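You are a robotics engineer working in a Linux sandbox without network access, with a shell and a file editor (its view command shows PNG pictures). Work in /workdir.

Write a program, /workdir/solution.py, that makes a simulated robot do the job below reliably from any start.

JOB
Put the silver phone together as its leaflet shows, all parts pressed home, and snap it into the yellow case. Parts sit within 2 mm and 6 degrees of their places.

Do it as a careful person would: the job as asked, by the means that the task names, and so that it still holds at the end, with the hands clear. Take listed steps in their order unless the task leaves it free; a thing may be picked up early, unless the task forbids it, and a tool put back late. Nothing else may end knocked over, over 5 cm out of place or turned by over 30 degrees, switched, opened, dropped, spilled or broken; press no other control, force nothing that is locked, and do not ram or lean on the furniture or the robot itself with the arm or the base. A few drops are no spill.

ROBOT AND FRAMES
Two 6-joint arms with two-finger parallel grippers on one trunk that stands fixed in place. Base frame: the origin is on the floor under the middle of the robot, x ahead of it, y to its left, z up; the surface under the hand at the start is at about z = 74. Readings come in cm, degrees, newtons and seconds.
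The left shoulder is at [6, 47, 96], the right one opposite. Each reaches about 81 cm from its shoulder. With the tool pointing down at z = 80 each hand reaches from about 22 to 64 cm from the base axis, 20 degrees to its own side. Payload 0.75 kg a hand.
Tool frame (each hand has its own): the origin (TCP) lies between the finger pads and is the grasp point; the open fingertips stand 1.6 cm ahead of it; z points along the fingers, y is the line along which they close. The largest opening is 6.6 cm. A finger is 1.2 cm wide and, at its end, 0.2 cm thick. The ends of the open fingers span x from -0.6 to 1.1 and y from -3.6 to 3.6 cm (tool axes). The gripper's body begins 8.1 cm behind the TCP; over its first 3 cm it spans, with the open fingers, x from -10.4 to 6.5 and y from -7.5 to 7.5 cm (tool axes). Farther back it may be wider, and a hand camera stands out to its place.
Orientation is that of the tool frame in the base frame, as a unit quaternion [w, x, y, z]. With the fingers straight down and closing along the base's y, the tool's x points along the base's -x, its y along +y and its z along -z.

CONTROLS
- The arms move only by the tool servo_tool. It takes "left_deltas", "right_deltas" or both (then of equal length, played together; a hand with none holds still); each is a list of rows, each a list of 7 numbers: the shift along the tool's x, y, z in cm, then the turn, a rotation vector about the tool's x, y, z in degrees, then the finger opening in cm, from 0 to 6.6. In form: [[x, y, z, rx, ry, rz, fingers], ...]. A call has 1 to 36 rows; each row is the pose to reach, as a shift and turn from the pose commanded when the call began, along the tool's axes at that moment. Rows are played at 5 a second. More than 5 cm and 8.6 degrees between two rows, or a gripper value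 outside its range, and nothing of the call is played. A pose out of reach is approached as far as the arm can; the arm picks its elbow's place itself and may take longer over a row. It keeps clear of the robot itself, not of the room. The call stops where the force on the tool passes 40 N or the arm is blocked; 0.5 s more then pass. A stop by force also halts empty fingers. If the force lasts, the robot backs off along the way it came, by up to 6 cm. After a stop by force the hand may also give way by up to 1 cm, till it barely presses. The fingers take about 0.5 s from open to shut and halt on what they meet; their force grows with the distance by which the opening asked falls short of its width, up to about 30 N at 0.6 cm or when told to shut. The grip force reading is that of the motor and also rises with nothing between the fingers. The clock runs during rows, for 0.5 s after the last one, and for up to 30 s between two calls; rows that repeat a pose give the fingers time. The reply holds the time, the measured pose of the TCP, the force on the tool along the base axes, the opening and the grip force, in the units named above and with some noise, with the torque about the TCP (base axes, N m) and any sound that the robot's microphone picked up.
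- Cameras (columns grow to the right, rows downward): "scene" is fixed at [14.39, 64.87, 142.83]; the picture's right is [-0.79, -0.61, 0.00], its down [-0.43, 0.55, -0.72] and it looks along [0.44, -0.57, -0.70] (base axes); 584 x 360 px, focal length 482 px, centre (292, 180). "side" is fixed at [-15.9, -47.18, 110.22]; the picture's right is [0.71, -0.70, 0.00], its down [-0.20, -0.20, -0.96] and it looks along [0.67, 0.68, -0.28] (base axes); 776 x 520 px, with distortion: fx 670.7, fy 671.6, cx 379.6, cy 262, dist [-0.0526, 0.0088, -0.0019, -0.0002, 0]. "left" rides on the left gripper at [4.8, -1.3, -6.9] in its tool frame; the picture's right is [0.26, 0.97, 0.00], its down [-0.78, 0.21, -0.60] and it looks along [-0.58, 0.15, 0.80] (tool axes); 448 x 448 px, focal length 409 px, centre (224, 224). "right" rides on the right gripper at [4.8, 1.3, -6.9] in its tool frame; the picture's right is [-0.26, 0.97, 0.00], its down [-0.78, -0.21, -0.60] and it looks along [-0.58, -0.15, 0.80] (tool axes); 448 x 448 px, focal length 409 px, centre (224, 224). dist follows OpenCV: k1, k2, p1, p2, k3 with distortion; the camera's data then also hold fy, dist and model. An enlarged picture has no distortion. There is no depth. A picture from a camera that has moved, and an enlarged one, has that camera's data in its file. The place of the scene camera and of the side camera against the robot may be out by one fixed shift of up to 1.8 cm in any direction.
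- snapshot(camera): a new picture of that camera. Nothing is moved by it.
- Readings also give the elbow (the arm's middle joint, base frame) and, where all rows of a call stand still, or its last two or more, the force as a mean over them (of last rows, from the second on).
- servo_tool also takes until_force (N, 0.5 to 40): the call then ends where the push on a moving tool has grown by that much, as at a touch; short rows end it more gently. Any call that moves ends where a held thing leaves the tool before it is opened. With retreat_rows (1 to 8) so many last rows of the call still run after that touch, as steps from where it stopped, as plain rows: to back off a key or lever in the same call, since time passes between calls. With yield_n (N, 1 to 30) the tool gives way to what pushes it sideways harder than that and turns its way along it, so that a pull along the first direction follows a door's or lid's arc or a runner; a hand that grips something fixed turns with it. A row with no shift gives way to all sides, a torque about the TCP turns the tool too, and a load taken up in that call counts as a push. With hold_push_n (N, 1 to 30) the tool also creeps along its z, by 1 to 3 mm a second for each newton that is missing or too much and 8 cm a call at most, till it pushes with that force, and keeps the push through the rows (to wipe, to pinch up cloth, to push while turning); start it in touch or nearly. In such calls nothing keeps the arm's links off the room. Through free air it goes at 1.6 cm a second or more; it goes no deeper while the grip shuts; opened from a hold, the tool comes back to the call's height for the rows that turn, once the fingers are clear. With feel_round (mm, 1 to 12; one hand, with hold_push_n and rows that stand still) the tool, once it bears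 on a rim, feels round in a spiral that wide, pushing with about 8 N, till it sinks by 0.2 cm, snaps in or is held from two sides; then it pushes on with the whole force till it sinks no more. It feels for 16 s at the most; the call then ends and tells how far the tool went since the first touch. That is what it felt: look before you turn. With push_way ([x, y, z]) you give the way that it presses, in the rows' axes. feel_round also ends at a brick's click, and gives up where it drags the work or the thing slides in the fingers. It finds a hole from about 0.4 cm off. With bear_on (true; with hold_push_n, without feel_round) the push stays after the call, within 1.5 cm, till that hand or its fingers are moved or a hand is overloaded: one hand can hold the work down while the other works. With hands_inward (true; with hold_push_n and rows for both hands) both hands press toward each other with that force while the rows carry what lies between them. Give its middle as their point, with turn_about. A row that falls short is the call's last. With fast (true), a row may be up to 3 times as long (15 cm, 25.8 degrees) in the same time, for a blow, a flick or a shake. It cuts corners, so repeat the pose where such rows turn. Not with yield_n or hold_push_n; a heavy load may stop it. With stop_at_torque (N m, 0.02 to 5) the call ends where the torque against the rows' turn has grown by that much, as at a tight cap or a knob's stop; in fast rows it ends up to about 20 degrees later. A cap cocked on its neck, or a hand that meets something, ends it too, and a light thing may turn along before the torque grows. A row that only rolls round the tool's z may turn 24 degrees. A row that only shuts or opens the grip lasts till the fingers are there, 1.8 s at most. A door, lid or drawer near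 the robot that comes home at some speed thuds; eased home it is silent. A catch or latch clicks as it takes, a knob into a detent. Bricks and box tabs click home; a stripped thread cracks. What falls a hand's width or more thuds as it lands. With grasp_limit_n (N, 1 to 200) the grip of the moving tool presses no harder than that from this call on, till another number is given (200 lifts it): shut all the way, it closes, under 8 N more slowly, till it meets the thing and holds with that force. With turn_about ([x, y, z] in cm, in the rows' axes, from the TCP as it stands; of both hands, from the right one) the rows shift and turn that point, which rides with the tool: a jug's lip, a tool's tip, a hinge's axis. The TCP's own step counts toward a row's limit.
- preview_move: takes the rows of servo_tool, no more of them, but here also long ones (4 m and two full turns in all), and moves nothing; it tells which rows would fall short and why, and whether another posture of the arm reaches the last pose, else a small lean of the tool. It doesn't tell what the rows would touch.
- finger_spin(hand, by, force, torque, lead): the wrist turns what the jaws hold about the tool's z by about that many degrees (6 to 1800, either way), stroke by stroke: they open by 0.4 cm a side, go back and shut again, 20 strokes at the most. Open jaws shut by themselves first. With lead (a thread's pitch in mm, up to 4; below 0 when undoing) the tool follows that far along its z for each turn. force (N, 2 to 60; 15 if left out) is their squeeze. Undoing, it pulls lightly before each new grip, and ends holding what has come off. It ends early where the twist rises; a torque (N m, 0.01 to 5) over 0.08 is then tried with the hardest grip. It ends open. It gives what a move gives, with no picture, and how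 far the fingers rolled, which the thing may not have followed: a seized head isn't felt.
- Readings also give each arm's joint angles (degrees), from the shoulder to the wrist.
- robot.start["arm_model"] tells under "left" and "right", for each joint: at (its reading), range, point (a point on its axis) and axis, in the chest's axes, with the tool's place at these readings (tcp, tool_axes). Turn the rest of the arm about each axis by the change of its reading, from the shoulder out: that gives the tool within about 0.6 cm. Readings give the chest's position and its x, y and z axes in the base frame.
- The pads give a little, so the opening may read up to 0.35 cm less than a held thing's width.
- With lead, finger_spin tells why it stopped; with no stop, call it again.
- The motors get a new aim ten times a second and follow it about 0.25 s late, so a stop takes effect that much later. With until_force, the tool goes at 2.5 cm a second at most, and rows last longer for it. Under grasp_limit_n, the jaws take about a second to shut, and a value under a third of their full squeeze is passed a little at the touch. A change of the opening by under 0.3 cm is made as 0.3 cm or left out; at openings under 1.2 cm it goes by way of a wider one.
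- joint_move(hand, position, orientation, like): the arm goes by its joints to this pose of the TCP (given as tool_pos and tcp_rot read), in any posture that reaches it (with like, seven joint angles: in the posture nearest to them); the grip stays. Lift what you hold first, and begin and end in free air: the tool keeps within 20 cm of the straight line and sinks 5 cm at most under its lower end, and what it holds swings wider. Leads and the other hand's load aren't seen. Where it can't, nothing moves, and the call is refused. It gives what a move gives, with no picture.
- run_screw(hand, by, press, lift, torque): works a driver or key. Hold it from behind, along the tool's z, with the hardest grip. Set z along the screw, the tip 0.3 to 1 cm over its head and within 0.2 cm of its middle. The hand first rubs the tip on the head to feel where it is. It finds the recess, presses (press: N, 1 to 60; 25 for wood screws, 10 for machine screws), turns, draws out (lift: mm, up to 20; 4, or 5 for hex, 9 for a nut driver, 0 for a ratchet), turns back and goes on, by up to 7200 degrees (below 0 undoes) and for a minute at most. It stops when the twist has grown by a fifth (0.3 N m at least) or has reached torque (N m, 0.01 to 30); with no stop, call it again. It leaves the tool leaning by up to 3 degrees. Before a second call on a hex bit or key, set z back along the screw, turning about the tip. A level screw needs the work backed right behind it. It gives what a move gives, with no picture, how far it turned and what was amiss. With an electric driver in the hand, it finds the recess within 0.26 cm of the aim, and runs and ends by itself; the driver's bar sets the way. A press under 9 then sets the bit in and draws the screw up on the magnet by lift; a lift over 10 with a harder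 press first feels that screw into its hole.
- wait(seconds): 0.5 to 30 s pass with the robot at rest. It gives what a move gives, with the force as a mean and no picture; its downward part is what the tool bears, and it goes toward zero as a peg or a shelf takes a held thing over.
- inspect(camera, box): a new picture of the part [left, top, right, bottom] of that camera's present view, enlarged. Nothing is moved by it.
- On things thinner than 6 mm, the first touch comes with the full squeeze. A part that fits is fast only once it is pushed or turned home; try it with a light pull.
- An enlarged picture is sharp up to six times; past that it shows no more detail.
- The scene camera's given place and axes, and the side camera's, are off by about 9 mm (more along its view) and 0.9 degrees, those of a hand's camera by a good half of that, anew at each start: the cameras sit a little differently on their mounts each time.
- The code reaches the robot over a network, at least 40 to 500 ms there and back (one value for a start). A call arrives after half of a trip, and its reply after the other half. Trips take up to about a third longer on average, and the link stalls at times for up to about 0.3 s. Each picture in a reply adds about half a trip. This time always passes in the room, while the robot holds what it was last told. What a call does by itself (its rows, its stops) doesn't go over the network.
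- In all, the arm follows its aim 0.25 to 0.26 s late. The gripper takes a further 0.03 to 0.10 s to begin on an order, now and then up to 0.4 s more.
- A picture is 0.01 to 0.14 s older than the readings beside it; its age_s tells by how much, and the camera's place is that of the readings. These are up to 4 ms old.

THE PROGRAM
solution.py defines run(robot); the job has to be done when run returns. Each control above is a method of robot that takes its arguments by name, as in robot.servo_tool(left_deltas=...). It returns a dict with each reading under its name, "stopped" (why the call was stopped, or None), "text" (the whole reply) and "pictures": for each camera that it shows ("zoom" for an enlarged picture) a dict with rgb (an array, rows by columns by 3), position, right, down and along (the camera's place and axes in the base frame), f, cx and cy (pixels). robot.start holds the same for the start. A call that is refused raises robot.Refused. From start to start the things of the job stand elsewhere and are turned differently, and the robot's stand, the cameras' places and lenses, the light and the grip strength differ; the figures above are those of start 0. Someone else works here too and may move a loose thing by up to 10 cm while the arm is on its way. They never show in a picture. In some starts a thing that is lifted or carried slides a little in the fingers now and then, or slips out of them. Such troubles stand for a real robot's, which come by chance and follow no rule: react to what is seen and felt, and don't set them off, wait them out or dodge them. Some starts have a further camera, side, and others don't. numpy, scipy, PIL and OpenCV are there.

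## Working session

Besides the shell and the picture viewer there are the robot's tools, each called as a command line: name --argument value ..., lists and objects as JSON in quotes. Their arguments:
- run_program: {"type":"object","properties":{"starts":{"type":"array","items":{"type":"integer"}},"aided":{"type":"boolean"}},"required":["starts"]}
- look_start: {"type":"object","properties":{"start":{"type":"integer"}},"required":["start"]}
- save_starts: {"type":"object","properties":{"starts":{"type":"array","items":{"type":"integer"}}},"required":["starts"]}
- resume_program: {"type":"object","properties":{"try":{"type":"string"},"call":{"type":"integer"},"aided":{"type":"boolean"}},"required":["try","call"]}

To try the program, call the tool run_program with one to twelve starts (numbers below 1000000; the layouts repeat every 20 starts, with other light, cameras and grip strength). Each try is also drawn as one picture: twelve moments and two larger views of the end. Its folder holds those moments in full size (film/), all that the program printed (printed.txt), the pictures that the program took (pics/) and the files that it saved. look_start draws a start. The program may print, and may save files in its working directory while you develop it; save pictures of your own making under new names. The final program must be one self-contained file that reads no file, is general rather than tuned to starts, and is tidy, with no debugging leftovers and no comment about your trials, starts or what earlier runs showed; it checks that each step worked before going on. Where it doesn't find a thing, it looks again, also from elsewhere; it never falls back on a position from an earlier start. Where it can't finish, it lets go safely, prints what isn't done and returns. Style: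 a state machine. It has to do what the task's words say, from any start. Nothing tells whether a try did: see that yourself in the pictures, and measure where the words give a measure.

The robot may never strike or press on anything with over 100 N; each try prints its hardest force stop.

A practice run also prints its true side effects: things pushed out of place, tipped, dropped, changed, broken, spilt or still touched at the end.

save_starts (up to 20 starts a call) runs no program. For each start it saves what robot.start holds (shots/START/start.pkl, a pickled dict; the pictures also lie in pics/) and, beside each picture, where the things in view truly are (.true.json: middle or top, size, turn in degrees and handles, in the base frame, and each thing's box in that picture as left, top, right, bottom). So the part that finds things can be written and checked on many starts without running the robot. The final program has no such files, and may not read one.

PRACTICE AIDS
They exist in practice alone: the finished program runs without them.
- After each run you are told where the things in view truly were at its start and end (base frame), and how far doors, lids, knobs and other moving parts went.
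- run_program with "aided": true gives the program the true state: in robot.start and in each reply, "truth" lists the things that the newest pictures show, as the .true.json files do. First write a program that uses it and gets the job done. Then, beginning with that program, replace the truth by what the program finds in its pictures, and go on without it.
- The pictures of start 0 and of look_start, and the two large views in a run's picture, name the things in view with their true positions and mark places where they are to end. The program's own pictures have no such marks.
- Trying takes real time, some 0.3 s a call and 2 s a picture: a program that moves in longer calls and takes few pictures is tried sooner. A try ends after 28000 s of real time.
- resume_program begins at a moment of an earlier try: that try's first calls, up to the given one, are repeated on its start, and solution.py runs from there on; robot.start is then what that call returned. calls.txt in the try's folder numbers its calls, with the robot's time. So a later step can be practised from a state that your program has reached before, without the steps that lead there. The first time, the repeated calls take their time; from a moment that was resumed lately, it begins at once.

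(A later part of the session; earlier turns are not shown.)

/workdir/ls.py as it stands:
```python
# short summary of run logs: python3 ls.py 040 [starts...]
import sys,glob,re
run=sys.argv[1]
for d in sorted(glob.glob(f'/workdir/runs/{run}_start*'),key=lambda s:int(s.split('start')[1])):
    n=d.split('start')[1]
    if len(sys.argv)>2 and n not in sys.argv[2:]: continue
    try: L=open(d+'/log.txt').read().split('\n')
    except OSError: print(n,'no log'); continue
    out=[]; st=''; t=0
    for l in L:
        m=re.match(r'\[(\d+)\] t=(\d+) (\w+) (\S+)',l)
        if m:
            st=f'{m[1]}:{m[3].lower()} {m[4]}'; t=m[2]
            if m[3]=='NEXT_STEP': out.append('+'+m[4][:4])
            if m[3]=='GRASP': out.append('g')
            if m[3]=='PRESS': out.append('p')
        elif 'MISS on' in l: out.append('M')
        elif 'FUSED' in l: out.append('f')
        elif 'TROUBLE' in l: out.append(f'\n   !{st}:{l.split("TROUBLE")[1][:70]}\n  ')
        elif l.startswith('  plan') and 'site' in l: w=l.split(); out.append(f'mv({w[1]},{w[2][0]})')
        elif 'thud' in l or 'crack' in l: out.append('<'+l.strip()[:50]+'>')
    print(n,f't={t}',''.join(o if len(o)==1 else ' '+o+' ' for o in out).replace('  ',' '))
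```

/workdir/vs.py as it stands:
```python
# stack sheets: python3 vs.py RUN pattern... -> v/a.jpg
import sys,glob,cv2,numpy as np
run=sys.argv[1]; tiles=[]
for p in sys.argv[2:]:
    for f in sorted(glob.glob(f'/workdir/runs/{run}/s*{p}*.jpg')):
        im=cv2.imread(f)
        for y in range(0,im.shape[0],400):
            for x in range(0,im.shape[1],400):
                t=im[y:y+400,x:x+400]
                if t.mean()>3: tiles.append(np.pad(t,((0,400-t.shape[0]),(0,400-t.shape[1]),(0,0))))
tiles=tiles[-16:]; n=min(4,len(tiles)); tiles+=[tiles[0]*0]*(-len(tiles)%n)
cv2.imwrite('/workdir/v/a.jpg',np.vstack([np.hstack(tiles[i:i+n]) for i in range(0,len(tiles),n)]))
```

run_program --starts '[6,7,13,1,11,16]' --aided true

```text
start 6: the program ran to its end; ended at 848 s after 517 calls; force stops 0; side effects: none; picture: runs/049_start6/film.png
truly, at the start (base frame, cm): yellow phone case middle [52.9, 3.9, 74.4], turned -93.0 degrees; earpiece speaker middle [40.8, 30.6, 75.5], turned -18.0 degrees; square loudspeaker middle [40.3, -14.5, 75.5], turned -119.0 degrees; vibration motor middle [38.7, -19.8, 75.5], turned -27.0 degrees; silver phone frame middle [41.8, 3.6, 74.3], turned -105.0 degrees; green logic board middle [45.1, 18.2, 75.4], turned -108.0 degrees; steel shield lid middle [48.2, 23.0, 75.4], turned -94.0 degrees; camera module middle [49.3, 27.8, 75.5], turned -117.0 degrees; blue charging board middle [41.9, -9.3, 75.5], turned -99.0 degrees; slim red battery middle [55.8, 6.5, 75.1], turned -159.0 degrees; black touch screen middle [48.4, -17.0, 75.4], turned -110.0 degrees; square parts board middle [43.1, 24.1, 74.6], turned -108.0 degrees; square parts board middle [45.1, -16.0, 74.6], turned -107.0 degrees
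truly, at the end (base frame, cm): yellow phone case middle [52.9, 3.9, 74.4], turned -93.0 degrees; earpiece speaker middle [35.0, 3.0, 74.3], turned 75.0 degrees; square loudspeaker middle [35.0, 13.8, 74.3], turned -105.0 degrees; vibration motor middle [38.1, 12.9, 74.3], turned 75.0 degrees; silver phone frame middle [35.1, 8.3, 74.3], turned 75.0 degrees; green logic board middle [34.4, 5.5, 74.3], turned 75.0 degrees; steel shield lid middle [34.4, 5.5, 74.5], turned 76.0 degrees; camera module middle [32.6, 3.7, 74.3], turned 75.0 degrees; blue charging board middle [36.7, 13.3, 74.3], turned 77.0 degrees; slim red battery middle [35.4, 9.6, 74.3], turned 75.0 degrees; black touch screen middle [48.4, -17.0, 75.4], turned -110.0 degrees; square parts board middle [43.1, 24.1, 74.6], turned -108.0 degrees; square parts board middle [45.1, -16.0, 74.6], turned -107.0 degrees; green lead middle [40.9, 55.5, 74.2]; blue silicone pad middle [47.0, -53.8, 75.4], turned -88.0 degrees; green plug middle [52.2, 52.1, 74.5], turned -90.0 degrees
Pressed home: logic board
Pressed home: shield lid
Pressed home: earpiece
Pressed home: camera module
Pressed home: charging board
Pressed home: vibration motor
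Pressed home: loudspeaker
[401] lower battery: Setback: stopped in row 14 (left hand): the held thing left the tool; the commanded pose is now the measured one
Pressed home: battery
[486] lower screen: Setback: the phone can't be made out between the fingers
[488] lower screen: Setback: the phone can't be made out between the fingers
[490] lower screen: Setback: the phone can't be made out between the fingers
[494] lower screen: Setback: the phone can't be made out between the fingers
[496] lower screen: Setback: the phone can't be made out between the fingers
[498] lower screen: Setback: the phone can't be made out between the fingers
[500] lower screen: Setback: the phone can't be made out between the fingers
[502] lower screen: Setback: the phone can't be made out between the fingers
[504] lower screen: Setback: the phone can't be made out between the fingers
[506] lower screen: Setback: the phone can't be made out between the fingers
[508] lower screen: Setback: the phone can't be made out between the fingers
[510] lower screen: Setback: the phone can't be made out between the fingers
Not done: screen, phone
calls 517 pics 160 clock 848

start 7: the program ran to its end; ended at 825 s after 593 calls; force stops 0; side effects: none; picture: runs/049_start7/film.png
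truly, at the start (base frame, cm): yellow phone case middle [51.9, -0.3, 74.4], turned -65.0 degrees; earpiece speaker middle [41.1, 28.0, 75.5], turned 8.0 degrees; square loudspeaker middle [39.9, -23.2, 75.5], turned -109.0 degrees; vibration motor middle [39.3, -28.7, 75.5], turned -17.0 degrees; silver phone frame middle [36.1, -2.5, 74.3], turned -86.0 degrees; green logic board middle [50.5, 18.7, 75.4], turned -82.0 degrees; steel shield lid middle [51.1, 24.4, 75.4], turned -68.0 degrees; camera module middle [50.0, 29.2, 75.5], turned -91.0 degrees; blue charging board middle [40.6, -17.8, 75.5], turned -89.0 degrees; slim red battery middle [51.8, 6.3, 75.1], turned -178.0 degrees; black touch screen middle [48.4, -24.3, 75.4], turned -100.0 degrees; square parts board middle [44.9, -23.9, 74.6], turned -97.0 degrees; square parts board middle [46.0, 23.1, 74.6], turned -82.0 degrees; smartphone leaflet middle [69.8, 8.4, 87.3], turned -91.0 degrees
truly, at the end (base frame, cm): yellow phone case middle [31.9, 15.5, 74.4], turned -85.0 degrees; earpiece speaker middle [30.2, 20.6, 74.4], turned -85.0 degrees; square loudspeaker middle [33.9, 10.5, 74.5], turned 95.0 degrees; vibration motor middle [30.7, 10.2, 74.5], turned -85.0 degrees; silver phone frame middle [31.9, 15.5, 74.5], turned -85.0 degrees; green logic board middle [31.7, 18.4, 74.4], turned -85.0 degrees; steel shield lid middle [31.6, 18.4, 74.6], turned -86.0 degrees; camera module middle [32.7, 20.8, 74.5], turned -87.0 degrees; blue charging board middle [32.2, 10.3, 74.5], turned -84.0 degrees; slim red battery middle [32.0, 14.2, 74.5], turned -85.0 degrees; black touch screen middle [31.9, 15.5, 74.9], turned -85.0 degrees; green lead middle [35.9, 50.5, 74.2]; square parts board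 middle [44.9, -23.9, 74.6], turned -97.0 degrees; square parts board middle [46.0, 23.1, 74.6], turned -82.0 degrees; green plug middle [47.2, 47.1, 74.5], turned -90.0 degrees; blue silicone pad middle [42.0, -58.8, 75.4], turned -88.0 degrees
Pressed home: logic board
Pressed home: shield lid
Pressed home: earpiece
Pressed home: camera module
Pressed home: charging board
Not yet in its seat: vibration motor
Pressed home: vibration motor
Pressed home: loudspeaker
Pressed home: battery
Pressed home: screen
Pressed home: phone
The phone is put together and sits in its case.
calls 593 pics 168 clock 824

start 13: the program ran to its end; ended at 1756 s after 814 calls; force stops 0; side effects: none; picture: runs/049_start13/film.png
truly, at the start (base frame, cm): yellow phone case middle [41.5, -9.7, 74.4], turned -78.0 degrees; earpiece speaker middle [30.2, 19.0, 75.5], turned -18.0 degrees; square loudspeaker middle [29.8, -29.8, 75.5], turned -113.0 degrees; vibration motor middle [28.8, -35.2, 75.5], turned -21.0 degrees; silver phone frame middle [23.7, -9.8, 74.3], turned -76.0 degrees; green logic board middle [34.6, 6.6, 75.4], turned -108.0 degrees; steel shield lid middle [37.6, 11.4, 75.4], turned -94.0 degrees; camera module middle [38.7, 16.3, 75.5], turned -117.0 degrees; blue charging board middle [30.8, -24.4, 75.5], turned -93.0 degrees; slim red battery middle [28.7, 6.5, 75.3], turned 129.0 degrees; black touch screen middle [38.1, -31.4, 75.4], turned -104.0 degrees; square parts board middle [32.5, 12.5, 74.6], turned -108.0 degrees; square parts board middle [34.7, -30.7, 74.6], turned -101.0 degrees; smartphone leaflet middle [63.2, -18.4, 87.3], turned -101.0 degrees; open red phone middle [40.2, -68.8, 75.6], turned -93.0 degrees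; blue silicone pad middle [32.0, -68.8, 75.4], turned -88.0 degrees
truly, at the end (base frame, cm): yellow phone case middle [41.5, -9.7, 74.4], turned -78.0 degrees; earpiece speaker middle [30.2, 19.0, 75.5], turned -18.0 degrees; square loudspeaker middle [29.8, -29.8, 75.5], turned -113.0 degrees; vibration motor middle [28.8, -35.2, 75.5], turned -21.0 degrees; silver phone frame middle [18.6, -3.9, 74.3], turned -75.0 degrees; green logic board middle [20.3, -1.9, 74.7], turned -82.0 degrees; steel shield lid middle [37.6, 11.4, 75.4], turned -94.0 degrees; camera module middle [38.7, 16.3, 75.5], turned -117.0 degrees; blue charging board middle [30.8, -24.4, 75.5], turned -93.0 degrees; slim red battery middle [28.6, 6.4, 75.2], turned 128.0 degrees; black touch screen middle [38.1, -31.4, 75.4], turned -104.0 degrees; green lead middle [25.9, 40.5, 74.2]; square parts board middle [34.7, -30.7, 74.6], turned -101.0 degrees; green plug middle [37.2, 37.1, 74.5], turned -90.0 degrees; green plug middle [37.2, 43.9, 74.5], turned -90.0 degrees; white plug middle [36.9, 52.1, 74.4], turned -90.0 degrees
[71] grasp logic: Setback: the phone isn't where it was
[123] lower logic: Setback: stopped in row 10 (right hand): the held thing left the tool; the commanded pose is now the measured one
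[138] check logic: Setback: the phone isn't where it was
[211] check logic: Setback: the phone isn't where it was
[286] check logic: Setback: the phone isn't where it was
[365] check logic: Setback: the phone isn't where it was
[440] check logic: Setback: the phone isn't where it was
[515] check logic: Setback: the phone isn't where it was
[589] check logic: Setback: the phone isn't where it was
[663] check logic: Setback: the phone isn't where it was
[738] check logic: Setback: the phone isn't where it was
[812] check logic: Setback: the phone isn't where it was
Not done: logic board, shield lid, earpiece, camera module, charging board, vibration motor, loudspeaker, battery, screen, phone
calls 814 pics 401 clock 1756

start 1: the program ran to its end; ended at 907 s after 624 calls; force stops 0; side effects: none; picture: runs/049_start1/film.png
truly, at the start (base frame, cm): yellow phone case middle [51.6, -1.9, 74.4], turned 92.0 degrees; earpiece speaker middle [44.4, 30.2, 75.5], turned 2.0 degrees; square loudspeaker middle [30.2, -15.1, 75.5], turned -97.0 degrees; vibration motor middle [30.7, -20.5, 75.5], turned -5.0 degrees; silver phone frame middle [35.0, 9.3, 74.3], turned -96.0 degrees; green logic board middle [52.7, 20.0, 75.4], turned -88.0 degrees; steel shield lid middle [53.9, 25.5, 75.4], turned -74.0 degrees; camera module middle [53.4, 30.5, 75.5], turned -97.0 degrees; blue charging board middle [29.7, -9.6, 75.5], turned -77.0 degrees; slim red battery middle [33.7, 18.9, 74.6], turned -131.0 degrees; black touch screen middle [38.7, -14.3, 75.4], turned -88.0 degrees; square parts board middle [35.2, -14.6, 74.6], turned -85.0 degrees; square parts board middle [48.8, 24.8, 74.6], turned -88.0 degrees
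truly, at the end (base frame, cm): yellow phone case middle [34.4, 19.8, 74.4], turned 92.0 degrees; earpiece speaker middle [35.8, 14.7, 74.4], turned 92.0 degrees; square loudspeaker middle [32.6, 25.0, 74.5], turned -88.0 degrees; vibration motor middle [35.9, 25.1, 74.4], turned 92.0 degrees; silver phone frame middle [34.4, 19.8, 74.5], turned 92.0 degrees; green logic board middle [34.5, 16.9, 74.4], turned 93.0 degrees; steel shield lid middle [34.6, 16.9, 74.6], turned 92.0 degrees; camera module middle [33.3, 14.6, 74.5], turned 93.0 degrees; blue charging board middle [34.4, 25.0, 74.5], turned 92.0 degrees; slim red battery middle [34.3, 21.1, 74.5], turned 92.0 degrees; black touch screen middle [34.4, 19.8, 74.9], turned 93.0 degrees; square parts board middle [35.1, -14.6, 74.6], turned -85.0 degrees; green lead middle [35.9, 55.5, 74.2]; square parts board middle [48.7, 24.9, 74.6], turned -88.0 degrees; blue silicone pad middle [42.0, -53.8, 75.4], turned -88.0 degrees; green plug middle [47.2, 52.1, 74.5], turned -90.0 degrees
Pressed home: logic board
Pressed home: shield lid
Pressed home: earpiece
Pressed home: camera module
Pressed home: charging board
Pressed home: vibration motor
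[394] lower speaker: Setback: stopped in row 7 (right hand): the held thing left the tool; the commanded pose is now the measured one
Not yet in its seat: loudspeaker
Pressed home: loudspeaker
Pressed home: battery
[525] lower screen: Setback: stopped in row 4 (right hand): the held thing left the tool; the commanded pose is now the measured one
Pressed home: screen
Pressed home: phone
The phone is put together and sits in its case.
calls 624 pics 182 clock 907

start 11: the program ran to its end; ended at 940 s after 568 calls; force stops 0; side effects: none; picture: runs/049_start11/film.png
truly, at the start (base frame, cm): yellow phone case middle [43.1, 6.1, 74.4], turned -88.0 degrees; earpiece speaker middle [32.0, 32.5, 75.5], turned -17.0 degrees; square loudspeaker middle [32.2, -12.0, 75.5], turned -105.0 degrees; vibration motor middle [31.9, -17.5, 75.5], turned -13.0 degrees; silver phone frame middle [29.1, 6.1, 74.3], turned -72.0 degrees; green logic board middle [36.6, 20.1, 75.4], turned -107.0 degrees; steel shield lid middle [39.5, 24.9, 75.4], turned -93.0 degrees; camera module middle [40.6, 29.8, 75.5], turned -116.0 degrees; blue charging board middle [32.5, -6.5, 75.5], turned -85.0 degrees; slim red battery middle [30.1, 6.3, 74.7], turned 0.0 degrees; black touch screen middle [40.7, -12.4, 75.4], turned -96.0 degrees; square parts board middle [34.4, 26.0, 74.6], turned -107.0 degrees; square parts board middle [37.2, -12.2, 74.6], turned -93.0 degrees; smartphone leaflet middle [63.1, 2.2, 87.3], turned -100.0 degrees; green plug middle [42.2, 52.1, 74.5], turned -90.0 degrees
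truly, at the end (base frame, cm): yellow phone case middle [43.2, 6.1, 74.4], turned -88.0 degrees; earpiece speaker middle [41.7, 11.2, 74.5], turned -88.0 degrees; square loudspeaker middle [44.9, 0.9, 74.5], turned 92.0 degrees; vibration motor middle [41.6, 0.9, 74.4], turned -87.0 degrees; silver phone frame middle [43.2, 6.1, 74.5], turned -88.0 degrees; green logic board middle [43.1, 9.0, 74.4], turned -88.0 degrees; steel shield lid middle [43.0, 9.0, 74.6], turned -87.0 degrees; camera module middle [44.2, 11.3, 74.5], turned -89.0 degrees; blue charging board middle [43.1, 0.9, 74.5], turned -88.0 degrees; slim red battery middle [43.2, 4.8, 74.5], turned -88.0 degrees; black touch screen middle [43.2, 6.1, 74.9], turned -87.0 degrees; square parts board middle [34.3, 26.0, 74.6], turned -107.0 degrees; blue silicone pad middle [37.0, -53.8, 75.4], turned -88.0 degrees; green lead middle [30.9, 55.5, 74.2]; green plug middle [42.2, 52.1, 74.5], turned -90.0 degrees; square parts board middle [37.2, -12.2, 74.6], turned -93.0 degrees
[94] grasp logic: Setback: the phone isn't where it was
Pressed home: logic board
Pressed home: shield lid
Pressed home: earpiece
Pressed home: camera module
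Pressed home: charging board
Pressed home: vibration motor
Pressed home: loudspeaker
Pressed home: battery
Pressed home: screen
Pressed home: phone
The phone is put together and sits in its case.
calls 568 pics 168 clock 940

start 16: the program ran to its end; ended at 748 s after 447 calls; force stops 0; side effects: none; picture: runs/049_start16/film.png
truly, at the start (base frame, cm): yellow phone case middle [55.4, 8.6, 74.4], turned 117.0 degrees; earpiece speaker middle [46.4, 36.2, 75.5], turned -7.0 degrees; square loudspeaker middle [42.0, -11.9, 75.5], turned -124.0 degrees; vibration motor middle [39.9, -17.0, 75.5], turned -32.0 degrees; silver phone frame middle [39.2, 12.2, 74.3], turned -79.0 degrees; green logic board middle [53.2, 24.8, 75.4], turned -97.0 degrees; steel shield lid middle [55.2, 30.1, 75.4], turned -83.0 degrees; camera module middle [55.4, 35.2, 75.5], turned -106.0 degrees; blue charging board middle [44.0, -6.8, 75.5], turned -104.0 degrees; slim red battery middle [58.7, 7.5, 75.0], turned -2.0 degrees; black touch screen middle [49.8, -15.2, 75.4], turned -115.0 degrees; square parts board middle [50.0, 30.3, 74.6], turned -97.0 degrees; square parts board middle [46.6, -13.8, 74.6], turned -112.0 degrees
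truly, at the end (base frame, cm): yellow phone case middle [55.4, 8.6, 74.4], turned 117.0 degrees; earpiece speaker middle [32.9, 7.3, 74.3], turned -97.0 degrees; square loudspeaker middle [34.6, -3.3, 74.3], turned 84.0 degrees; vibration motor middle [31.3, -2.9, 74.3], turned -96.0 degrees; silver phone frame middle [33.6, 2.1, 74.3], turned -96.0 degrees; green logic board middle [33.9, 4.9, 74.3], turned -96.0 degrees; steel shield lid middle [33.8, 4.9, 74.5], turned -98.0 degrees; camera module middle [35.4, 7.0, 74.3], turned -97.0 degrees; blue charging board middle [32.8, -3.1, 74.3], turned -98.0 degrees; slim red battery middle [58.7, 7.5, 75.0], turned -2.0 degrees; black touch screen middle [49.8, -15.2, 75.4], turned -115.0 degrees; square parts board middle [50.0, 30.3, 74.6], turned -97.0 degrees; blue silicone pad middle [47.0, -48.8, 75.4], turned -88.0 degrees; square parts board middle [46.6, -13.8, 74.6], turned -112.0 degrees; green lead middle [40.9, 60.5, 74.2]; open red phone middle [55.2, -48.8, 75.6], turned -93.0 degrees
[69] grasp logic: Setback: the camera module isn't where it was
[80] grasp logic: Setback: the phone isn't where it was
Pressed home: logic board
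Pressed home: shield lid
Pressed home: earpiece
Pressed home: camera module
Pressed home: charging board
Pressed home: vibration motor
Pressed home: loudspeaker
[379] choose battery: Setback: there is no way to move the battery
[386] choose battery: Setback: there is no way to move the battery
[392] choose battery: Setback: there is no way to move the battery
[398] choose battery: Setback: there is no way to move the battery
[404] choose battery: Setback: there is no way to move the battery
[410] choose battery: Setback: there is no way to move the battery
[416] choose battery: Setback: there is no way to move the battery
[422] choose battery: Setback: there is no way to move the battery
[428] choose battery: Setback: there is no way to move the battery
[434] choose battery: Setback: there is no way to move the battery
[440] choose battery: Setback: there is no way to move the battery
[446] choose battery: Setback: there is no way to move the battery
Not done: battery, screen, phone
calls 447 pics 176 clock 748
```

```bash
cd /workdir && python3 ls.py 049; grep -n "" runs/049_start6/log.txt | sed -n '/\[4[6-8][0-9]\] t=/,$p' | head -50 | cut -c1-220; ls runs/049_start6/*.jpg | tail -22 | xargs -n1 basename | tr '\n' ' '
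```

```text
1 t=902  mv(battery,l) g mv(frame,l) ggfp +logi gfp +shie gfpf +earp gfp +came gfp +char gfpf +moto g 
  !390:lower speaker: stopped in row 7 (right hand): the held thing left the tool; the comm
  fgfpf +spea gfp +batt g 
  !510:lower screen: stopped in row 4 (right hand): the held thing left the tool; the comm
  p +scre mv(case,l) ggp +fram 
6 t=840  mv(frame,l) ggfp +logi gfp +shie gfpf +earp gfp +came gfp +char gfpf +moto gfpf +spea g 
  !400:lower battery: stopped in row 14 (left hand): the held thing left the tool; the comm
  mv(frame,l) ggfp +batt mv(frame,r) g 
  !481:lower screen: the phone can't be made out between the fingers
  
  !486:lower screen: the phone can't be made out between the fingers
  
  !488:lower screen: the phone can't be made out between the fingers
  
  !490:lower screen: the phone can't be made out between the fingers
  
  !494:lower screen: the phone can't be made out between the fingers
  
  !496:lower screen: the phone can't be made out between the fingers
  
  !498:lower screen: the phone can't be made out between the fingers
  
  !500:lower screen: the phone can't be made out between the fingers
  
  !502:lower screen: the phone can't be made out between the fingers
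  
  !504:lower screen: the phone can't be made out between the fingers
  
  !506:lower screen: the phone can't be made out between the fingers
  
  !508:lower screen: the phone can't be made out between the fingers
  
7 t=818  mv(frame,r) ggfp +logi gfp +shie gfpf +earp gfp +came gfp +char gfgfpf +moto gfpf +spea gfp +batt gp +scre mv(case,l) ggp +fram 
11 t=935  mv(battery,l) g mv(frame,l) g 
  !92:grasp logic: the phone isn't where it was
  mv(frame,r) ggfp +logi gfp +shie gfpf +earp gfp +came gfp +char gfpf +moto gfpf +spea gfp +batt gp +scre gp +fram 
13 t=1748  mv(frame,r) g 
  !68:grasp logic: the phone isn't where it was
  mv(logic,l) gg 
  !122:lower logic: stopped in row 10 (right hand): the held thing left the tool; the com
  
  !136:check logic: the phone isn't where it was
  
  !209:check logic: the phone isn't where it was
  
  !284:check logic: the phone isn't where it was
  
  !363:check logic: the phone isn't where it was
  
  !438:check logic: the phone isn't where it was
  
  !513:check logic: the phone isn't where it was
  
  !587:check logic: the phone isn't where it was
  
  !661:check logic: the phone isn't where it was
  
  !736:check logic: the phone isn't where it was
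  
  !810:check logic: the phone isn't where it was
  
16 t=738  mv(camera,l) g 
  !66:grasp logic: the camera module isn't where it was
  mv(frame,l) g 
  !78:grasp logic: the phone isn't where it was
  mv(frame,l) ggfp +logi gfp +shie gfpf +earp gfp +came gfp +char gfpf +moto gfpf +spea 
  !379:choose battery: there is no way to move the battery
  
  !379:choose battery: there is no way to move the battery
  
  !386:choose battery: there is no way to move the battery
  
  !392:choose battery: there is no way to move the battery
  
  !398:choose battery: there is no way to move the battery
  
  !404:choose battery: there is no way to move the battery
  
  !410:choose battery: there is no way to move the battery
  
  !416:choose battery: there is no way to move the battery
  
  !422:choose battery: there is no way to move the battery
  
  !428:choose battery: there is no way to move the battery
  
  !434:choose battery: there is no way to move the battery
  
  !440:choose battery: there is no way to move the battery
  
305:[460] t=750 PRESS battery
306:  [463] ease 0 calls [ 0.02 -0.09 -0.    0.04] -> [ 0.02 -0.09 -0.    0.04] -0.0004203704840080036
307:  [464] heard: snap
308:  [465] bear 14.0 [ 0.01  0.12 -0.01] low 0.00 [ 2.  -2.  20.9]
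309:[466] t=762 CHECK battery
310:  [468] see frame s0.86 v0.48 (35.98,8.02,73.98) yaw 74.9 tilt 0.2 moved [ 0.01  0.02 -0.02  0.01 -0.18  0.02] true [35.1, 8.2] z[74.0, 74.6] yaw 75.0 tilt 0
311:  [468] see battery s0.94 v0.90 (36.31,9.25,74.14) yaw 75.0 tilt 0.5 moved [-0.02 -0.    0.02 -0.13 -0.23  0.05] true [35.4, 9.5] z[74.1, 74.5] yaw 75.0 tilt 0
312:  LIE battery [-0.02 -0.    0.05 -0.13 -0.23  0.05] true tilt 0
313:[468] t=764 NEXT_STEP battery
314:[468] t=764 CHOOSE screen
315:  plan frame right turn 180 at [-0.    0.    0.32] lean 24 room 0.7 bite 0.43 cost 2.71 site (39.00,-29.50,74.00) yaw -5.1 tilt 0.0 cpu 0.4
316:[468] t=764 GRASP screen
317:  [472] see frame s0.95 v0.81 (35.93,8.01,74.02) yaw 74.6 tilt 0.4 moved [-0.02  0.05  0.02  0.18 -0.28 -0.35] true [35.1, 8.2] z[74.0, 74.6] yaw 75.0 tilt 0
318:  [474] see frame s0.96 v0.71 (35.95,8.01,74.00) yaw 74.6 tilt 0.2 moved [ 0.   -0.01  0.    0.07 -0.07 -0.01] true [35.1, 8.2] z[74.0, 74.6] yaw 75.0 tilt 0
319:  [474] ease 0 calls [0.07 0.12 0.37 0.17] -> [0.07 0.12 0.37 0.17] 0.37470347336305565
320:  [475] ease 0 calls [0.06 0.03 0.01 0.04] -> [0.06 0.03 0.01 0.04] 0.009613637825665933
321:  [476] follow frame s0.96 v0.68 [-0.    0.   -0.01  0.01  0.07  0.02]
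322:  [481] held s0.95 v0.66 moved [-0.01  0.    0.01  0.03 -0.34 -0.33] opening 5.83 (35.77,7.57,76.60) yaw 74.4 tilt 1.2 true [34.9, 7.7] z[76.4, 77.3] yaw 75.0 tilt 1
323:[481] t=786 LOWER screen
324:  [486] held s0.15 v0.57 moved [0. 0. 0. 0. 0. 0.] opening 5.81 (38.96,-29.56,77.13) yaw -4.8 tilt 0.4 true [38.0, -29.3] z[74.9, 80.2] yaw -5.0 tilt 21
325:  TROUBLE the phone can't be made out between the fingers
326:[486] t=799 BACK_OFF screen
327:[486] t=799 LOWER screen
328:  [488] held s0.16 v0.57 moved [0. 0. 0. 0. 0. 0.] opening 5.81 (38.92,-29.61,77.13) yaw -4.8 tilt 0.6 true [38.0, -29.3] z[74.9, 80.2] yaw -5.0 tilt 21
329:  TROUBLE the phone can't be made out between the fingers
330:[488] t=801 BACK_OFF screen
331:[488] t=801 LOWER screen
332:  [490] held s0.16 v0.64 moved [0. 0. 0. 0. 0. 0.] opening 5.81 (38.93,-29.61,77.16) yaw -4.9 tilt 0.4 true [38.0, -29.3] z[75.0, 80.2] yaw -5.0 tilt 21
333:  TROUBLE the phone can't be made out between the fingers
334:[490] t=803 BACK_OFF screen
335:[490] t=803 LOWER screen
336:  [494] held s0.22 v0.63 moved [0. 0. 0. 0. 0. 0.] opening 5.81 (35.89,7.82,77.12) yaw 74.6 tilt 0.3 true [35.1, 8.0] z[74.9, 80.2] yaw 74.0 tilt 21
337:  TROUBLE the phone can't be made out between the fingers
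338:[494] t=815 BACK_OFF screen
339:[494] t=815 LOWER screen
340:  [496] held s0.22 v0.63 moved [0. 0. 0. 0. 0. 0.] opening 5.81 (35.92,7.85,77.23) yaw 74.7 tilt 0.3 true [35.1, 8.0] z[75.0, 80.3] yaw 74.0 tilt 21
341:  TROUBLE the phone can't be made out between the fingers
342:[496] t=817 BACK_OFF screen
343:[496] t=817 LOWER screen
344:  [498] held s0.21 v0.64 moved [0. 0. 0. 0. 0. 0.] opening 5.81 (35.97,7.99,77.36) yaw 74.6 tilt 0.1 true [35.1, 8.2] z[75.1, 80.5] yaw 74.0 tilt 21
345:  TROUBLE the phone can't be made out between the fingers
346:[498] t=819 BACK_OFF screen
347:[498] t=819 LOWER screen
348:  [500] held s0.22 v0.63 moved [0. 0. 0. 0. 0. 0.] opening 5.81 (35.91,7.85,77.10) yaw 74.6 tilt 0.1 true [35.1, 8.0] z[74.9, 80.2] yaw 74.0 tilt 21
349:  TROUBLE the phone can't be made out between the fingers
350:[500] t=822 BACK_OFF screen
351:[500] t=822 LOWER screen
352:  [502] held s0.17 v0.65 moved [0. 0. 0. 0. 0. 0.] opening 5.81 (35.82,7.82,77.24) yaw 74.7 tilt 0.5 true [35.0, 8.0] z[75.0, 80.3] yaw 74.0 tilt 21
353:  TROUBLE the phone can't be made out between the fingers
354:[502] t=824 BACK_OFF screen
s0374_check_speaker.jpg s0379_grasp_battery.jpg s0403_choose_battery.jpg s0406_grasp_battery.jpg s0420_lower_battery.jpg s0431_grasp_battery.jpg s0444_lower_battery.jpg s0454_check_battery.jpg s0466_check_battery.jpg s0468_grasp_screen.jpg s0481_lower_screen.jpg s0486_lower_screen.jpg s0488_lower_screen.jpg s0490_lower_screen.jpg s0494_lower_screen.jpg s0496_lower_screen.jpg s0498_lower_screen.jpg s0500_lower_screen.jpg s0502_lower_screen.jpg s0504_lower_screen.jpg s0506_lower_screen.jpg s0508_lower_screen.jpg 
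```

```bash
cd /workdir && python3 vs.py 049_start6 s0468 s0481 && grep -n "" runs/049_start6/log.txt | sed -n '/\[379\] t=.*GRASP/,/\[444\] t=/p' | cut -c1-220; sed -n '480,487p' runs/049_start6/calls.txt | cut -c1-200
```

```text
480 786.1 s servo_tool
481 786.3 s inspect
482 788.1 s servo_tool
483 793.0 s servo_tool
484 797.7 s servo_tool
485 798.9 s servo_tool
486 799.2 s inspect
487 801.2 s servo_toolTraceback (most recent call last):
  File "/workdir/vs.py", line 11, in <module>
    tiles=tiles[-16:]; n=min(4,len(tiles)); tiles+=[tiles[0]*0]*(-len(tiles)%n)
                                                    ~~~~~^^^
IndexError: list index out of range
```

View /workdir/v/a.jpg

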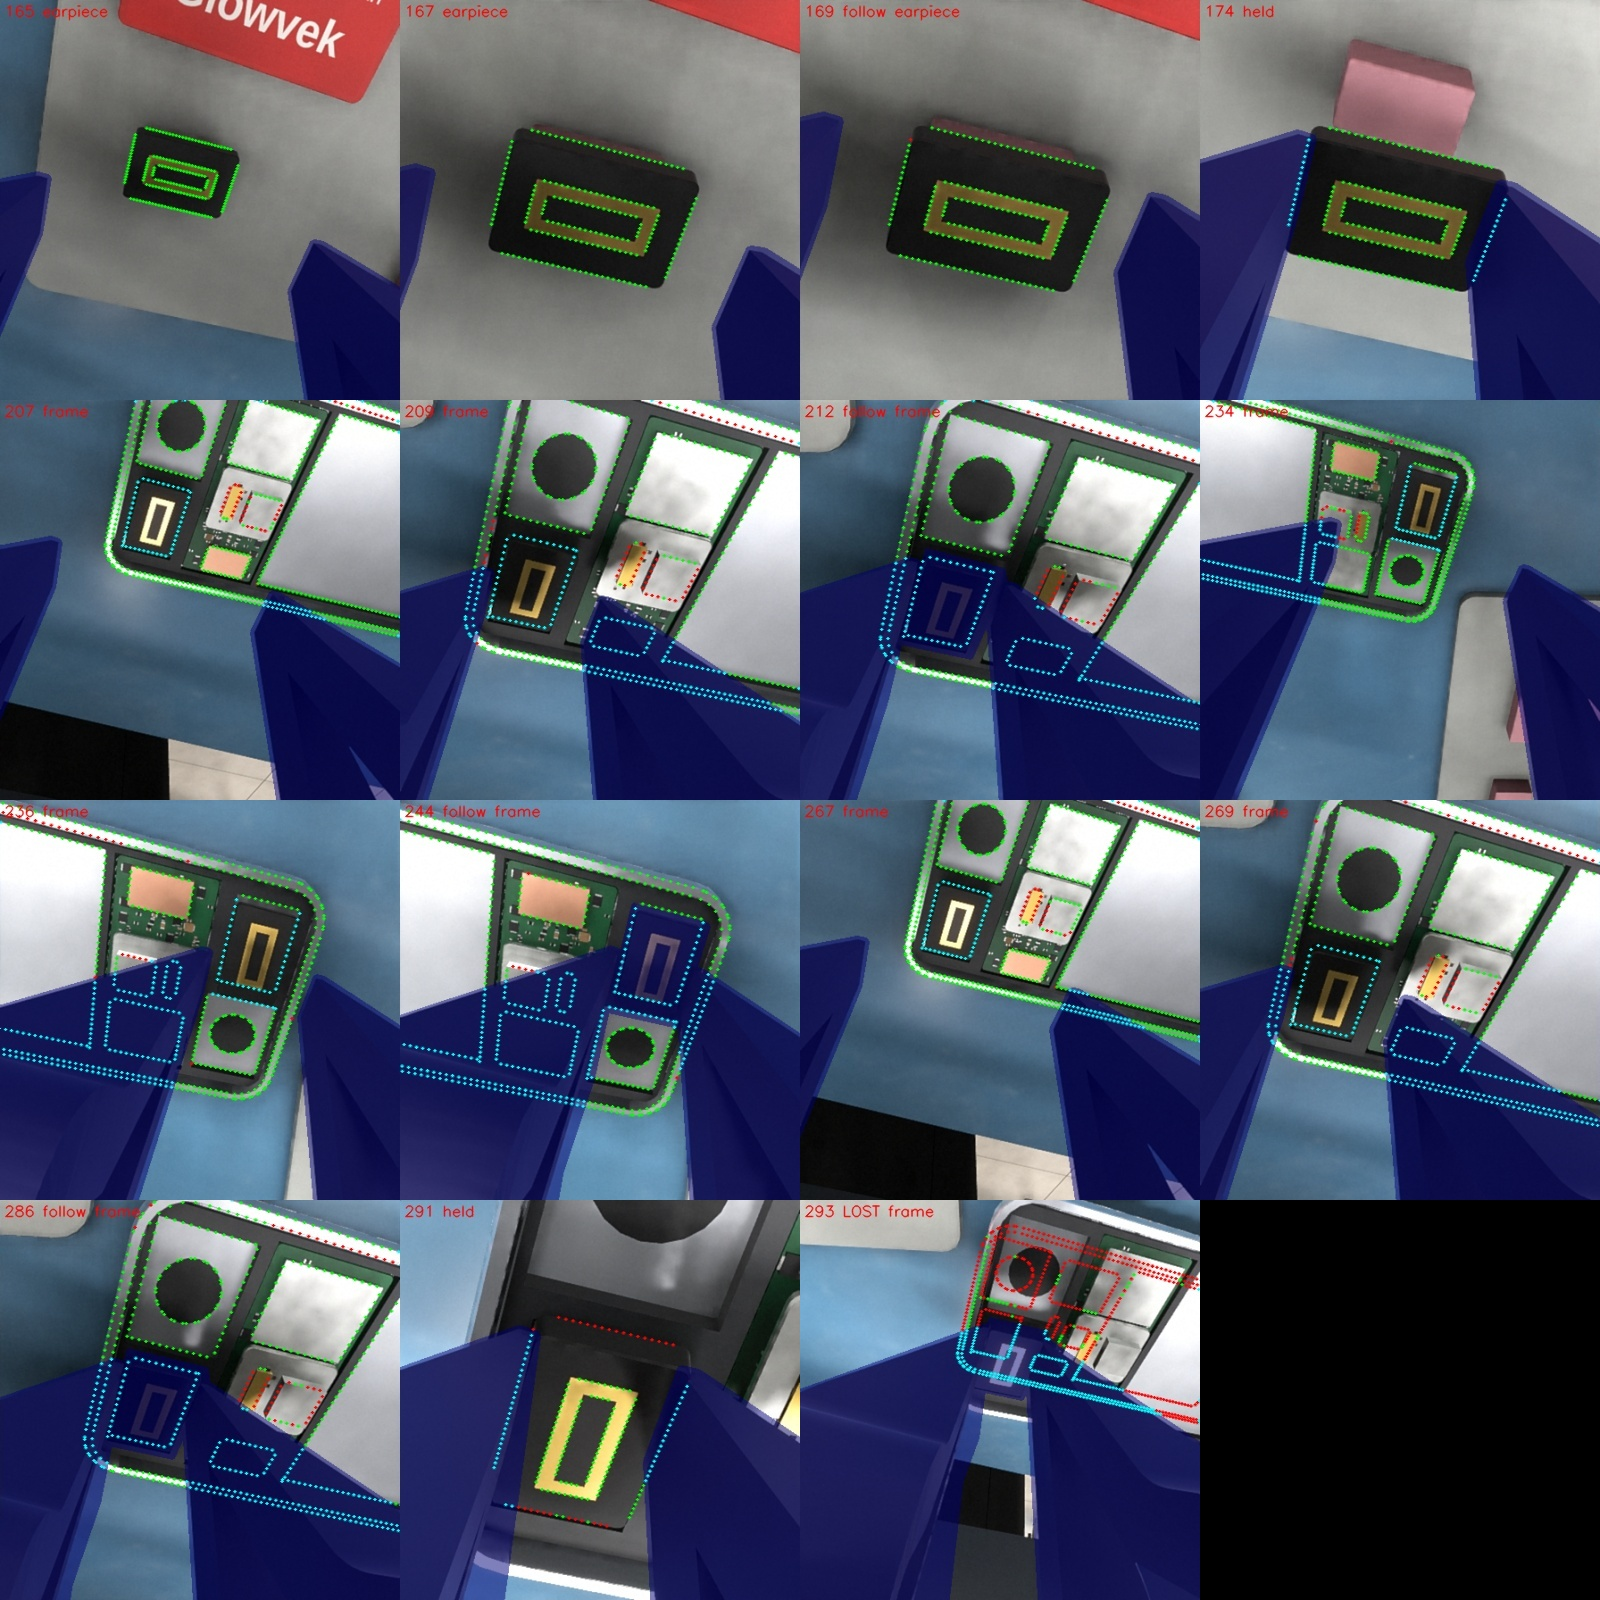

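```bash
cd /workdir && cat vs.py; python3 vs.py 049_start6 0468 0481; sed -n '/^\[379\] t=.*GRASP/,/^\[444\] t=/p' runs/049_start6/log.txt | cut -c1-200
```

```text
# stack sheets: python3 vs.py RUN pattern... -> v/a.jpg
import sys,glob,cv2,numpy as np
run=sys.argv[1]; tiles=[]
for p in sys.argv[2:]:
    for f in sorted(glob.glob(f'/workdir/runs/{run}/s*{p}*.jpg')):
        im=cv2.imread(f)
        for y in range(0,im.shape[0],400):
            for x in range(0,im.shape[1],400):
                t=im[y:y+400,x:x+400]
                if t.mean()>3: tiles.append(np.pad(t,((0,400-t.shape[0]),(0,400-t.shape[1]),(0,0))))
tiles=tiles[-16:]; n=min(4,len(tiles)); tiles+=[tiles[0]*0]*(-len(tiles)%n)
cv2.imwrite('/workdir/v/a.jpg',np.vstack([np.hstack(tiles[i:i+n]) for i in range(0,len(tiles),n)]))
[379] t=617 GRASP battery
  [382] see battery s0.97 v0.96 (56.84,6.23,74.97) yaw -159.2 tilt 11.8 moved [-0.1  -0.11  0.12  1.24 -1.24 -0.02] true [55.8, 6.5] z[74.1, 76.0] yaw -159.0 tilt 12
  [384] see battery s0.97 v0.91 (56.84,6.24,74.98) yaw -159.2 tilt 11.8 moved [-0.01 -0.02  0.01  0.14 -0.01  0.05] true [55.8, 6.5] z[74.1, 76.0] yaw -159.0 tilt 12
  [384] ease 0 calls [ 0.06 -0.02  0.03 -0.15] -> [ 0.06 -0.02  0.03 -0.15] 0.03153873450587241
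  [394] ease 9 calls [0.17 0.02 0.06 0.07] -> [ 0.1  -0.05  0.04 -0.18] 0.10801214720919461
  [395] follow battery s0.96 v0.88 [-0.02 -0.   -0.01  0.12 -0.19  0.06]
  [400] held s0.84 v0.77 moved [-0.   -0.09 -0.08 -0.26 -0.05  0.06] opening 5.6 (56.71,6.35,77.92) yaw -159.2 tilt 10.8 true [55.8, 6.6] z[77.1, 78.9] yaw -159.0 tilt 11
[400] t=652 LOWER battery
  [401] stopped: stopped in row 14 (left hand): the held thing left the tool; the commanded pose is now the measured one
  TROUBLE stopped in row 14 (left hand): the held thing left the tool; the commanded pose is now the measured one
[401] t=657 BACK_OFF battery
[403] t=660 CHOOSE battery
  [406] see battery s0.97 v1.00 (51.08,4.52,74.82) yaw 113.5 tilt 11.9 moved [ -0.11  -0.57  -2.79  33.   -15.57  10.98] true [50.3, 4.7] z[74.1, 76.0] yaw 113.0 tilt 12
  plan frame left turn 0 at [-0.   0.   0.2] lean 0 room 0.7 bite 0.43 cost 0.25 site (36.00,8.00,74.00) yaw 75.3 tilt 0.0 cpu 1.9
[406] t=663 GRASP battery
  [408] see frame s0.90 v0.66 (34.09,0.62,73.91) yaw -84.5 tilt 0.1 moved [-0.07  0.06 -0.05  0.01  0.04  0.18] true [33.2, 0.8] z[74.0, 74.6] yaw -85.0 tilt 0
  [410] see frame s0.89 v0.70 (34.13,0.63,73.93) yaw -84.5 tilt 0.1 moved [-0.03  0.06 -0.03 -0.09  0.01  0.02] true [33.2, 0.8] z[74.0, 74.6] yaw -85.0 tilt 0
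  [410] ease 0 calls [ 0.13 -0.06  0.09  0.12] -> [ 0.13 -0.06  0.09  0.12] 0.08842626328419101
  [412] ease 1 calls [ 0.04  0.03 -0.19  0.03] -> [-0.   -0.1  -0.05  0.13] -0.04744785763115544
  [413] follow frame s0.89 v0.71 [ 0.01  0.   -0.04 -0.   -0.01  0.03]
  [414] ease 1 calls [ 0.   -0.11 -0.08  0.1 ] -> [ 0.05  0.05 -0.02 -0.29] -0.020272614352492724
  [415] follow frame s0.90 v0.69 [-0.01 -0.01  0.01 -0.01  0.    0.01]
  [420] held s0.88 v0.66 moved [ 0.11  0.    0.04  0.13 -0.22 -0.07] opening 5.79 (34.08,0.67,77.40) yaw -84.5 tilt 0.5 true [33.2, 0.9] z[77.4, 78.2] yaw -84.0 tilt 0
[420] t=683 LOWER battery
  [423] held s0.85 v0.66 moved [-0.    0.   -0.    0.02 -0.    0.02] opening 5.79 (36.04,8.00,77.58) yaw 75.4 tilt 0.0 true [35.2, 8.2] z[77.6, 78.3] yaw 75.0 tilt 0
  [426] ease 1 calls [-0.02 -0.05 -0.1  -0.2 ] -> [ 0.   -0.05 -0.05  0.21] -0.05356625583399932
  [431] see frame s0.91 v0.67 (35.97,8.03,73.96) yaw 75.4 tilt 0.1 moved [ 0.03  0.04 -0.04 -0.04 -0.1   0.12] true [35.1, 8.2] z[74.0, 74.6] yaw 75.0 tilt 0
[431] t=701 CHOOSE battery
  plan battery left turn 180 at [0.   0.   0.27] lean -35 room 1.4 bite 0.32 cost 4.14 seat cpu 0.2
[431] t=701 GRASP battery
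  [434] see battery s1.00 v0.69 (51.20,4.51,74.95) yaw 113.6 tilt 12.1 moved [-0.03 -0.09  0.15  0.23 -0.06  0.1 ] true [50.3, 4.7] z[74.1, 76.0] yaw 113.0 tilt 12
  [436] see battery s0.95 v0.98 (51.23,4.49,74.96) yaw 113.6 tilt 11.9 moved [-0.03 -0.01  0.01 -0.07  0.26 -0.05] true [50.3, 4.7] z[74.1, 76.0] yaw 113.0 tilt 12
  [436] ease 0 calls [ 0.13 -0.01 -0.06 -0.03] -> [ 0.13 -0.01 -0.06 -0.03] -0.06428005160223904
  [438] ease 1 calls [ 0.13 -0.04 -0.03 -0.28] -> [-0.04 -0.   -0.04  0.05] -0.0325675092421136
  [439] follow battery s0.91 v1.00 [ 0.02 -0.01  0.01  0.06 -0.   -0.04]
  [444] held s0.87 v0.87 moved [-0.03 -0.    0.01 -0.37  0.37  0.14] opening 4.92 (51.08,4.58,77.95) yaw 113.5 tilt 11.9 true [50.2, 4.8] z[77.1, 79.0] yaw 113.0 tilt 12
[444] t=722 LOWER battery
```

View /workdir/v/a.jpg

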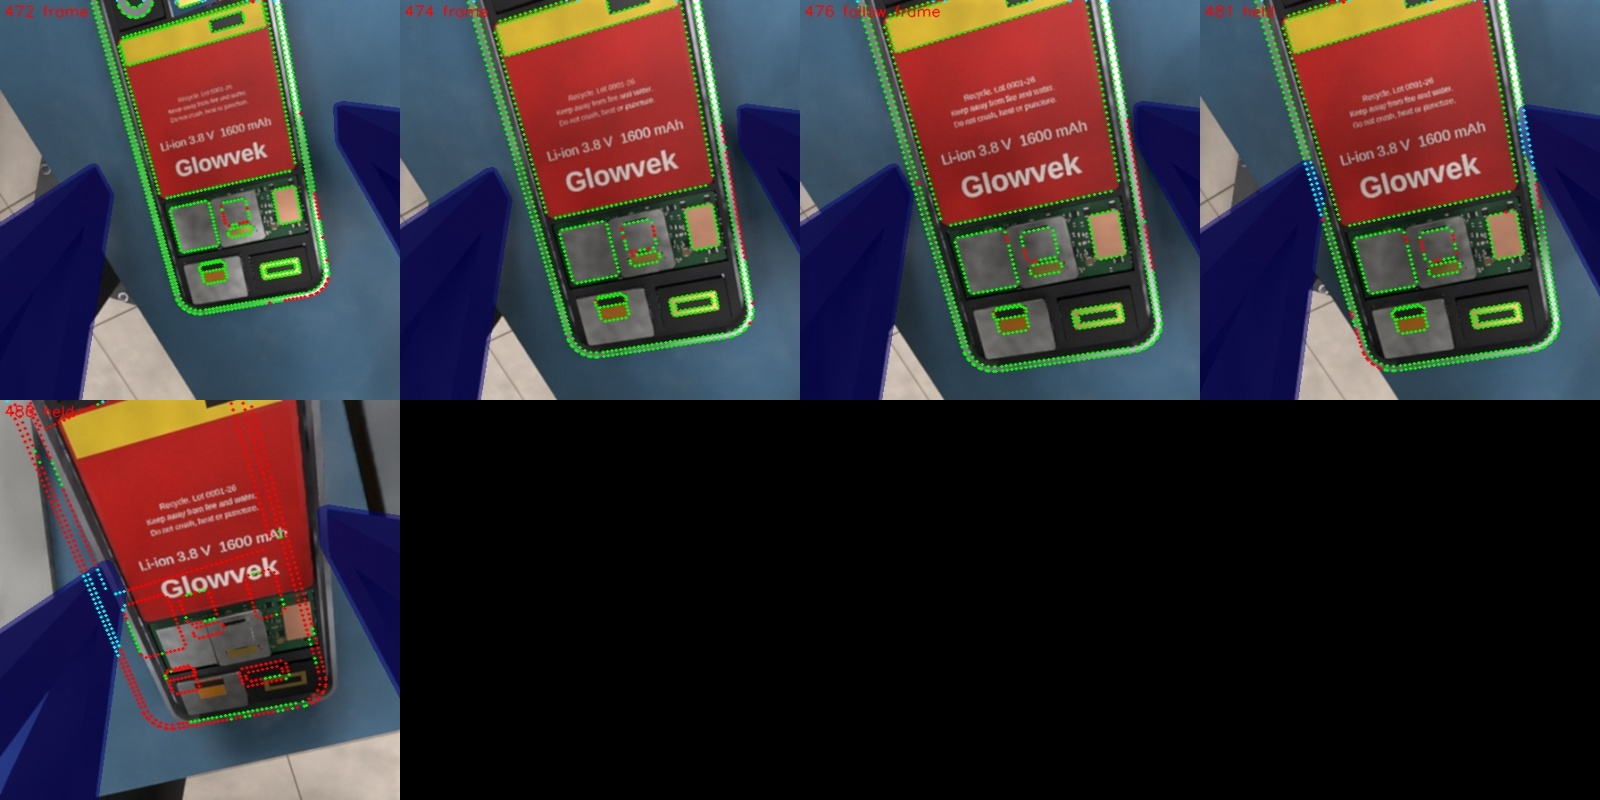

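```bash
cd /workdir && sed -n '/^\[5[0-9]\] t=/,/^\[209\] t=.*CHECK/p' runs/049_start13/log.txt | cut -c1-200 | head -70;  python3 vs.py 049_start13 0068 0071 0122 0125 0136
```

```text
(no output)
```

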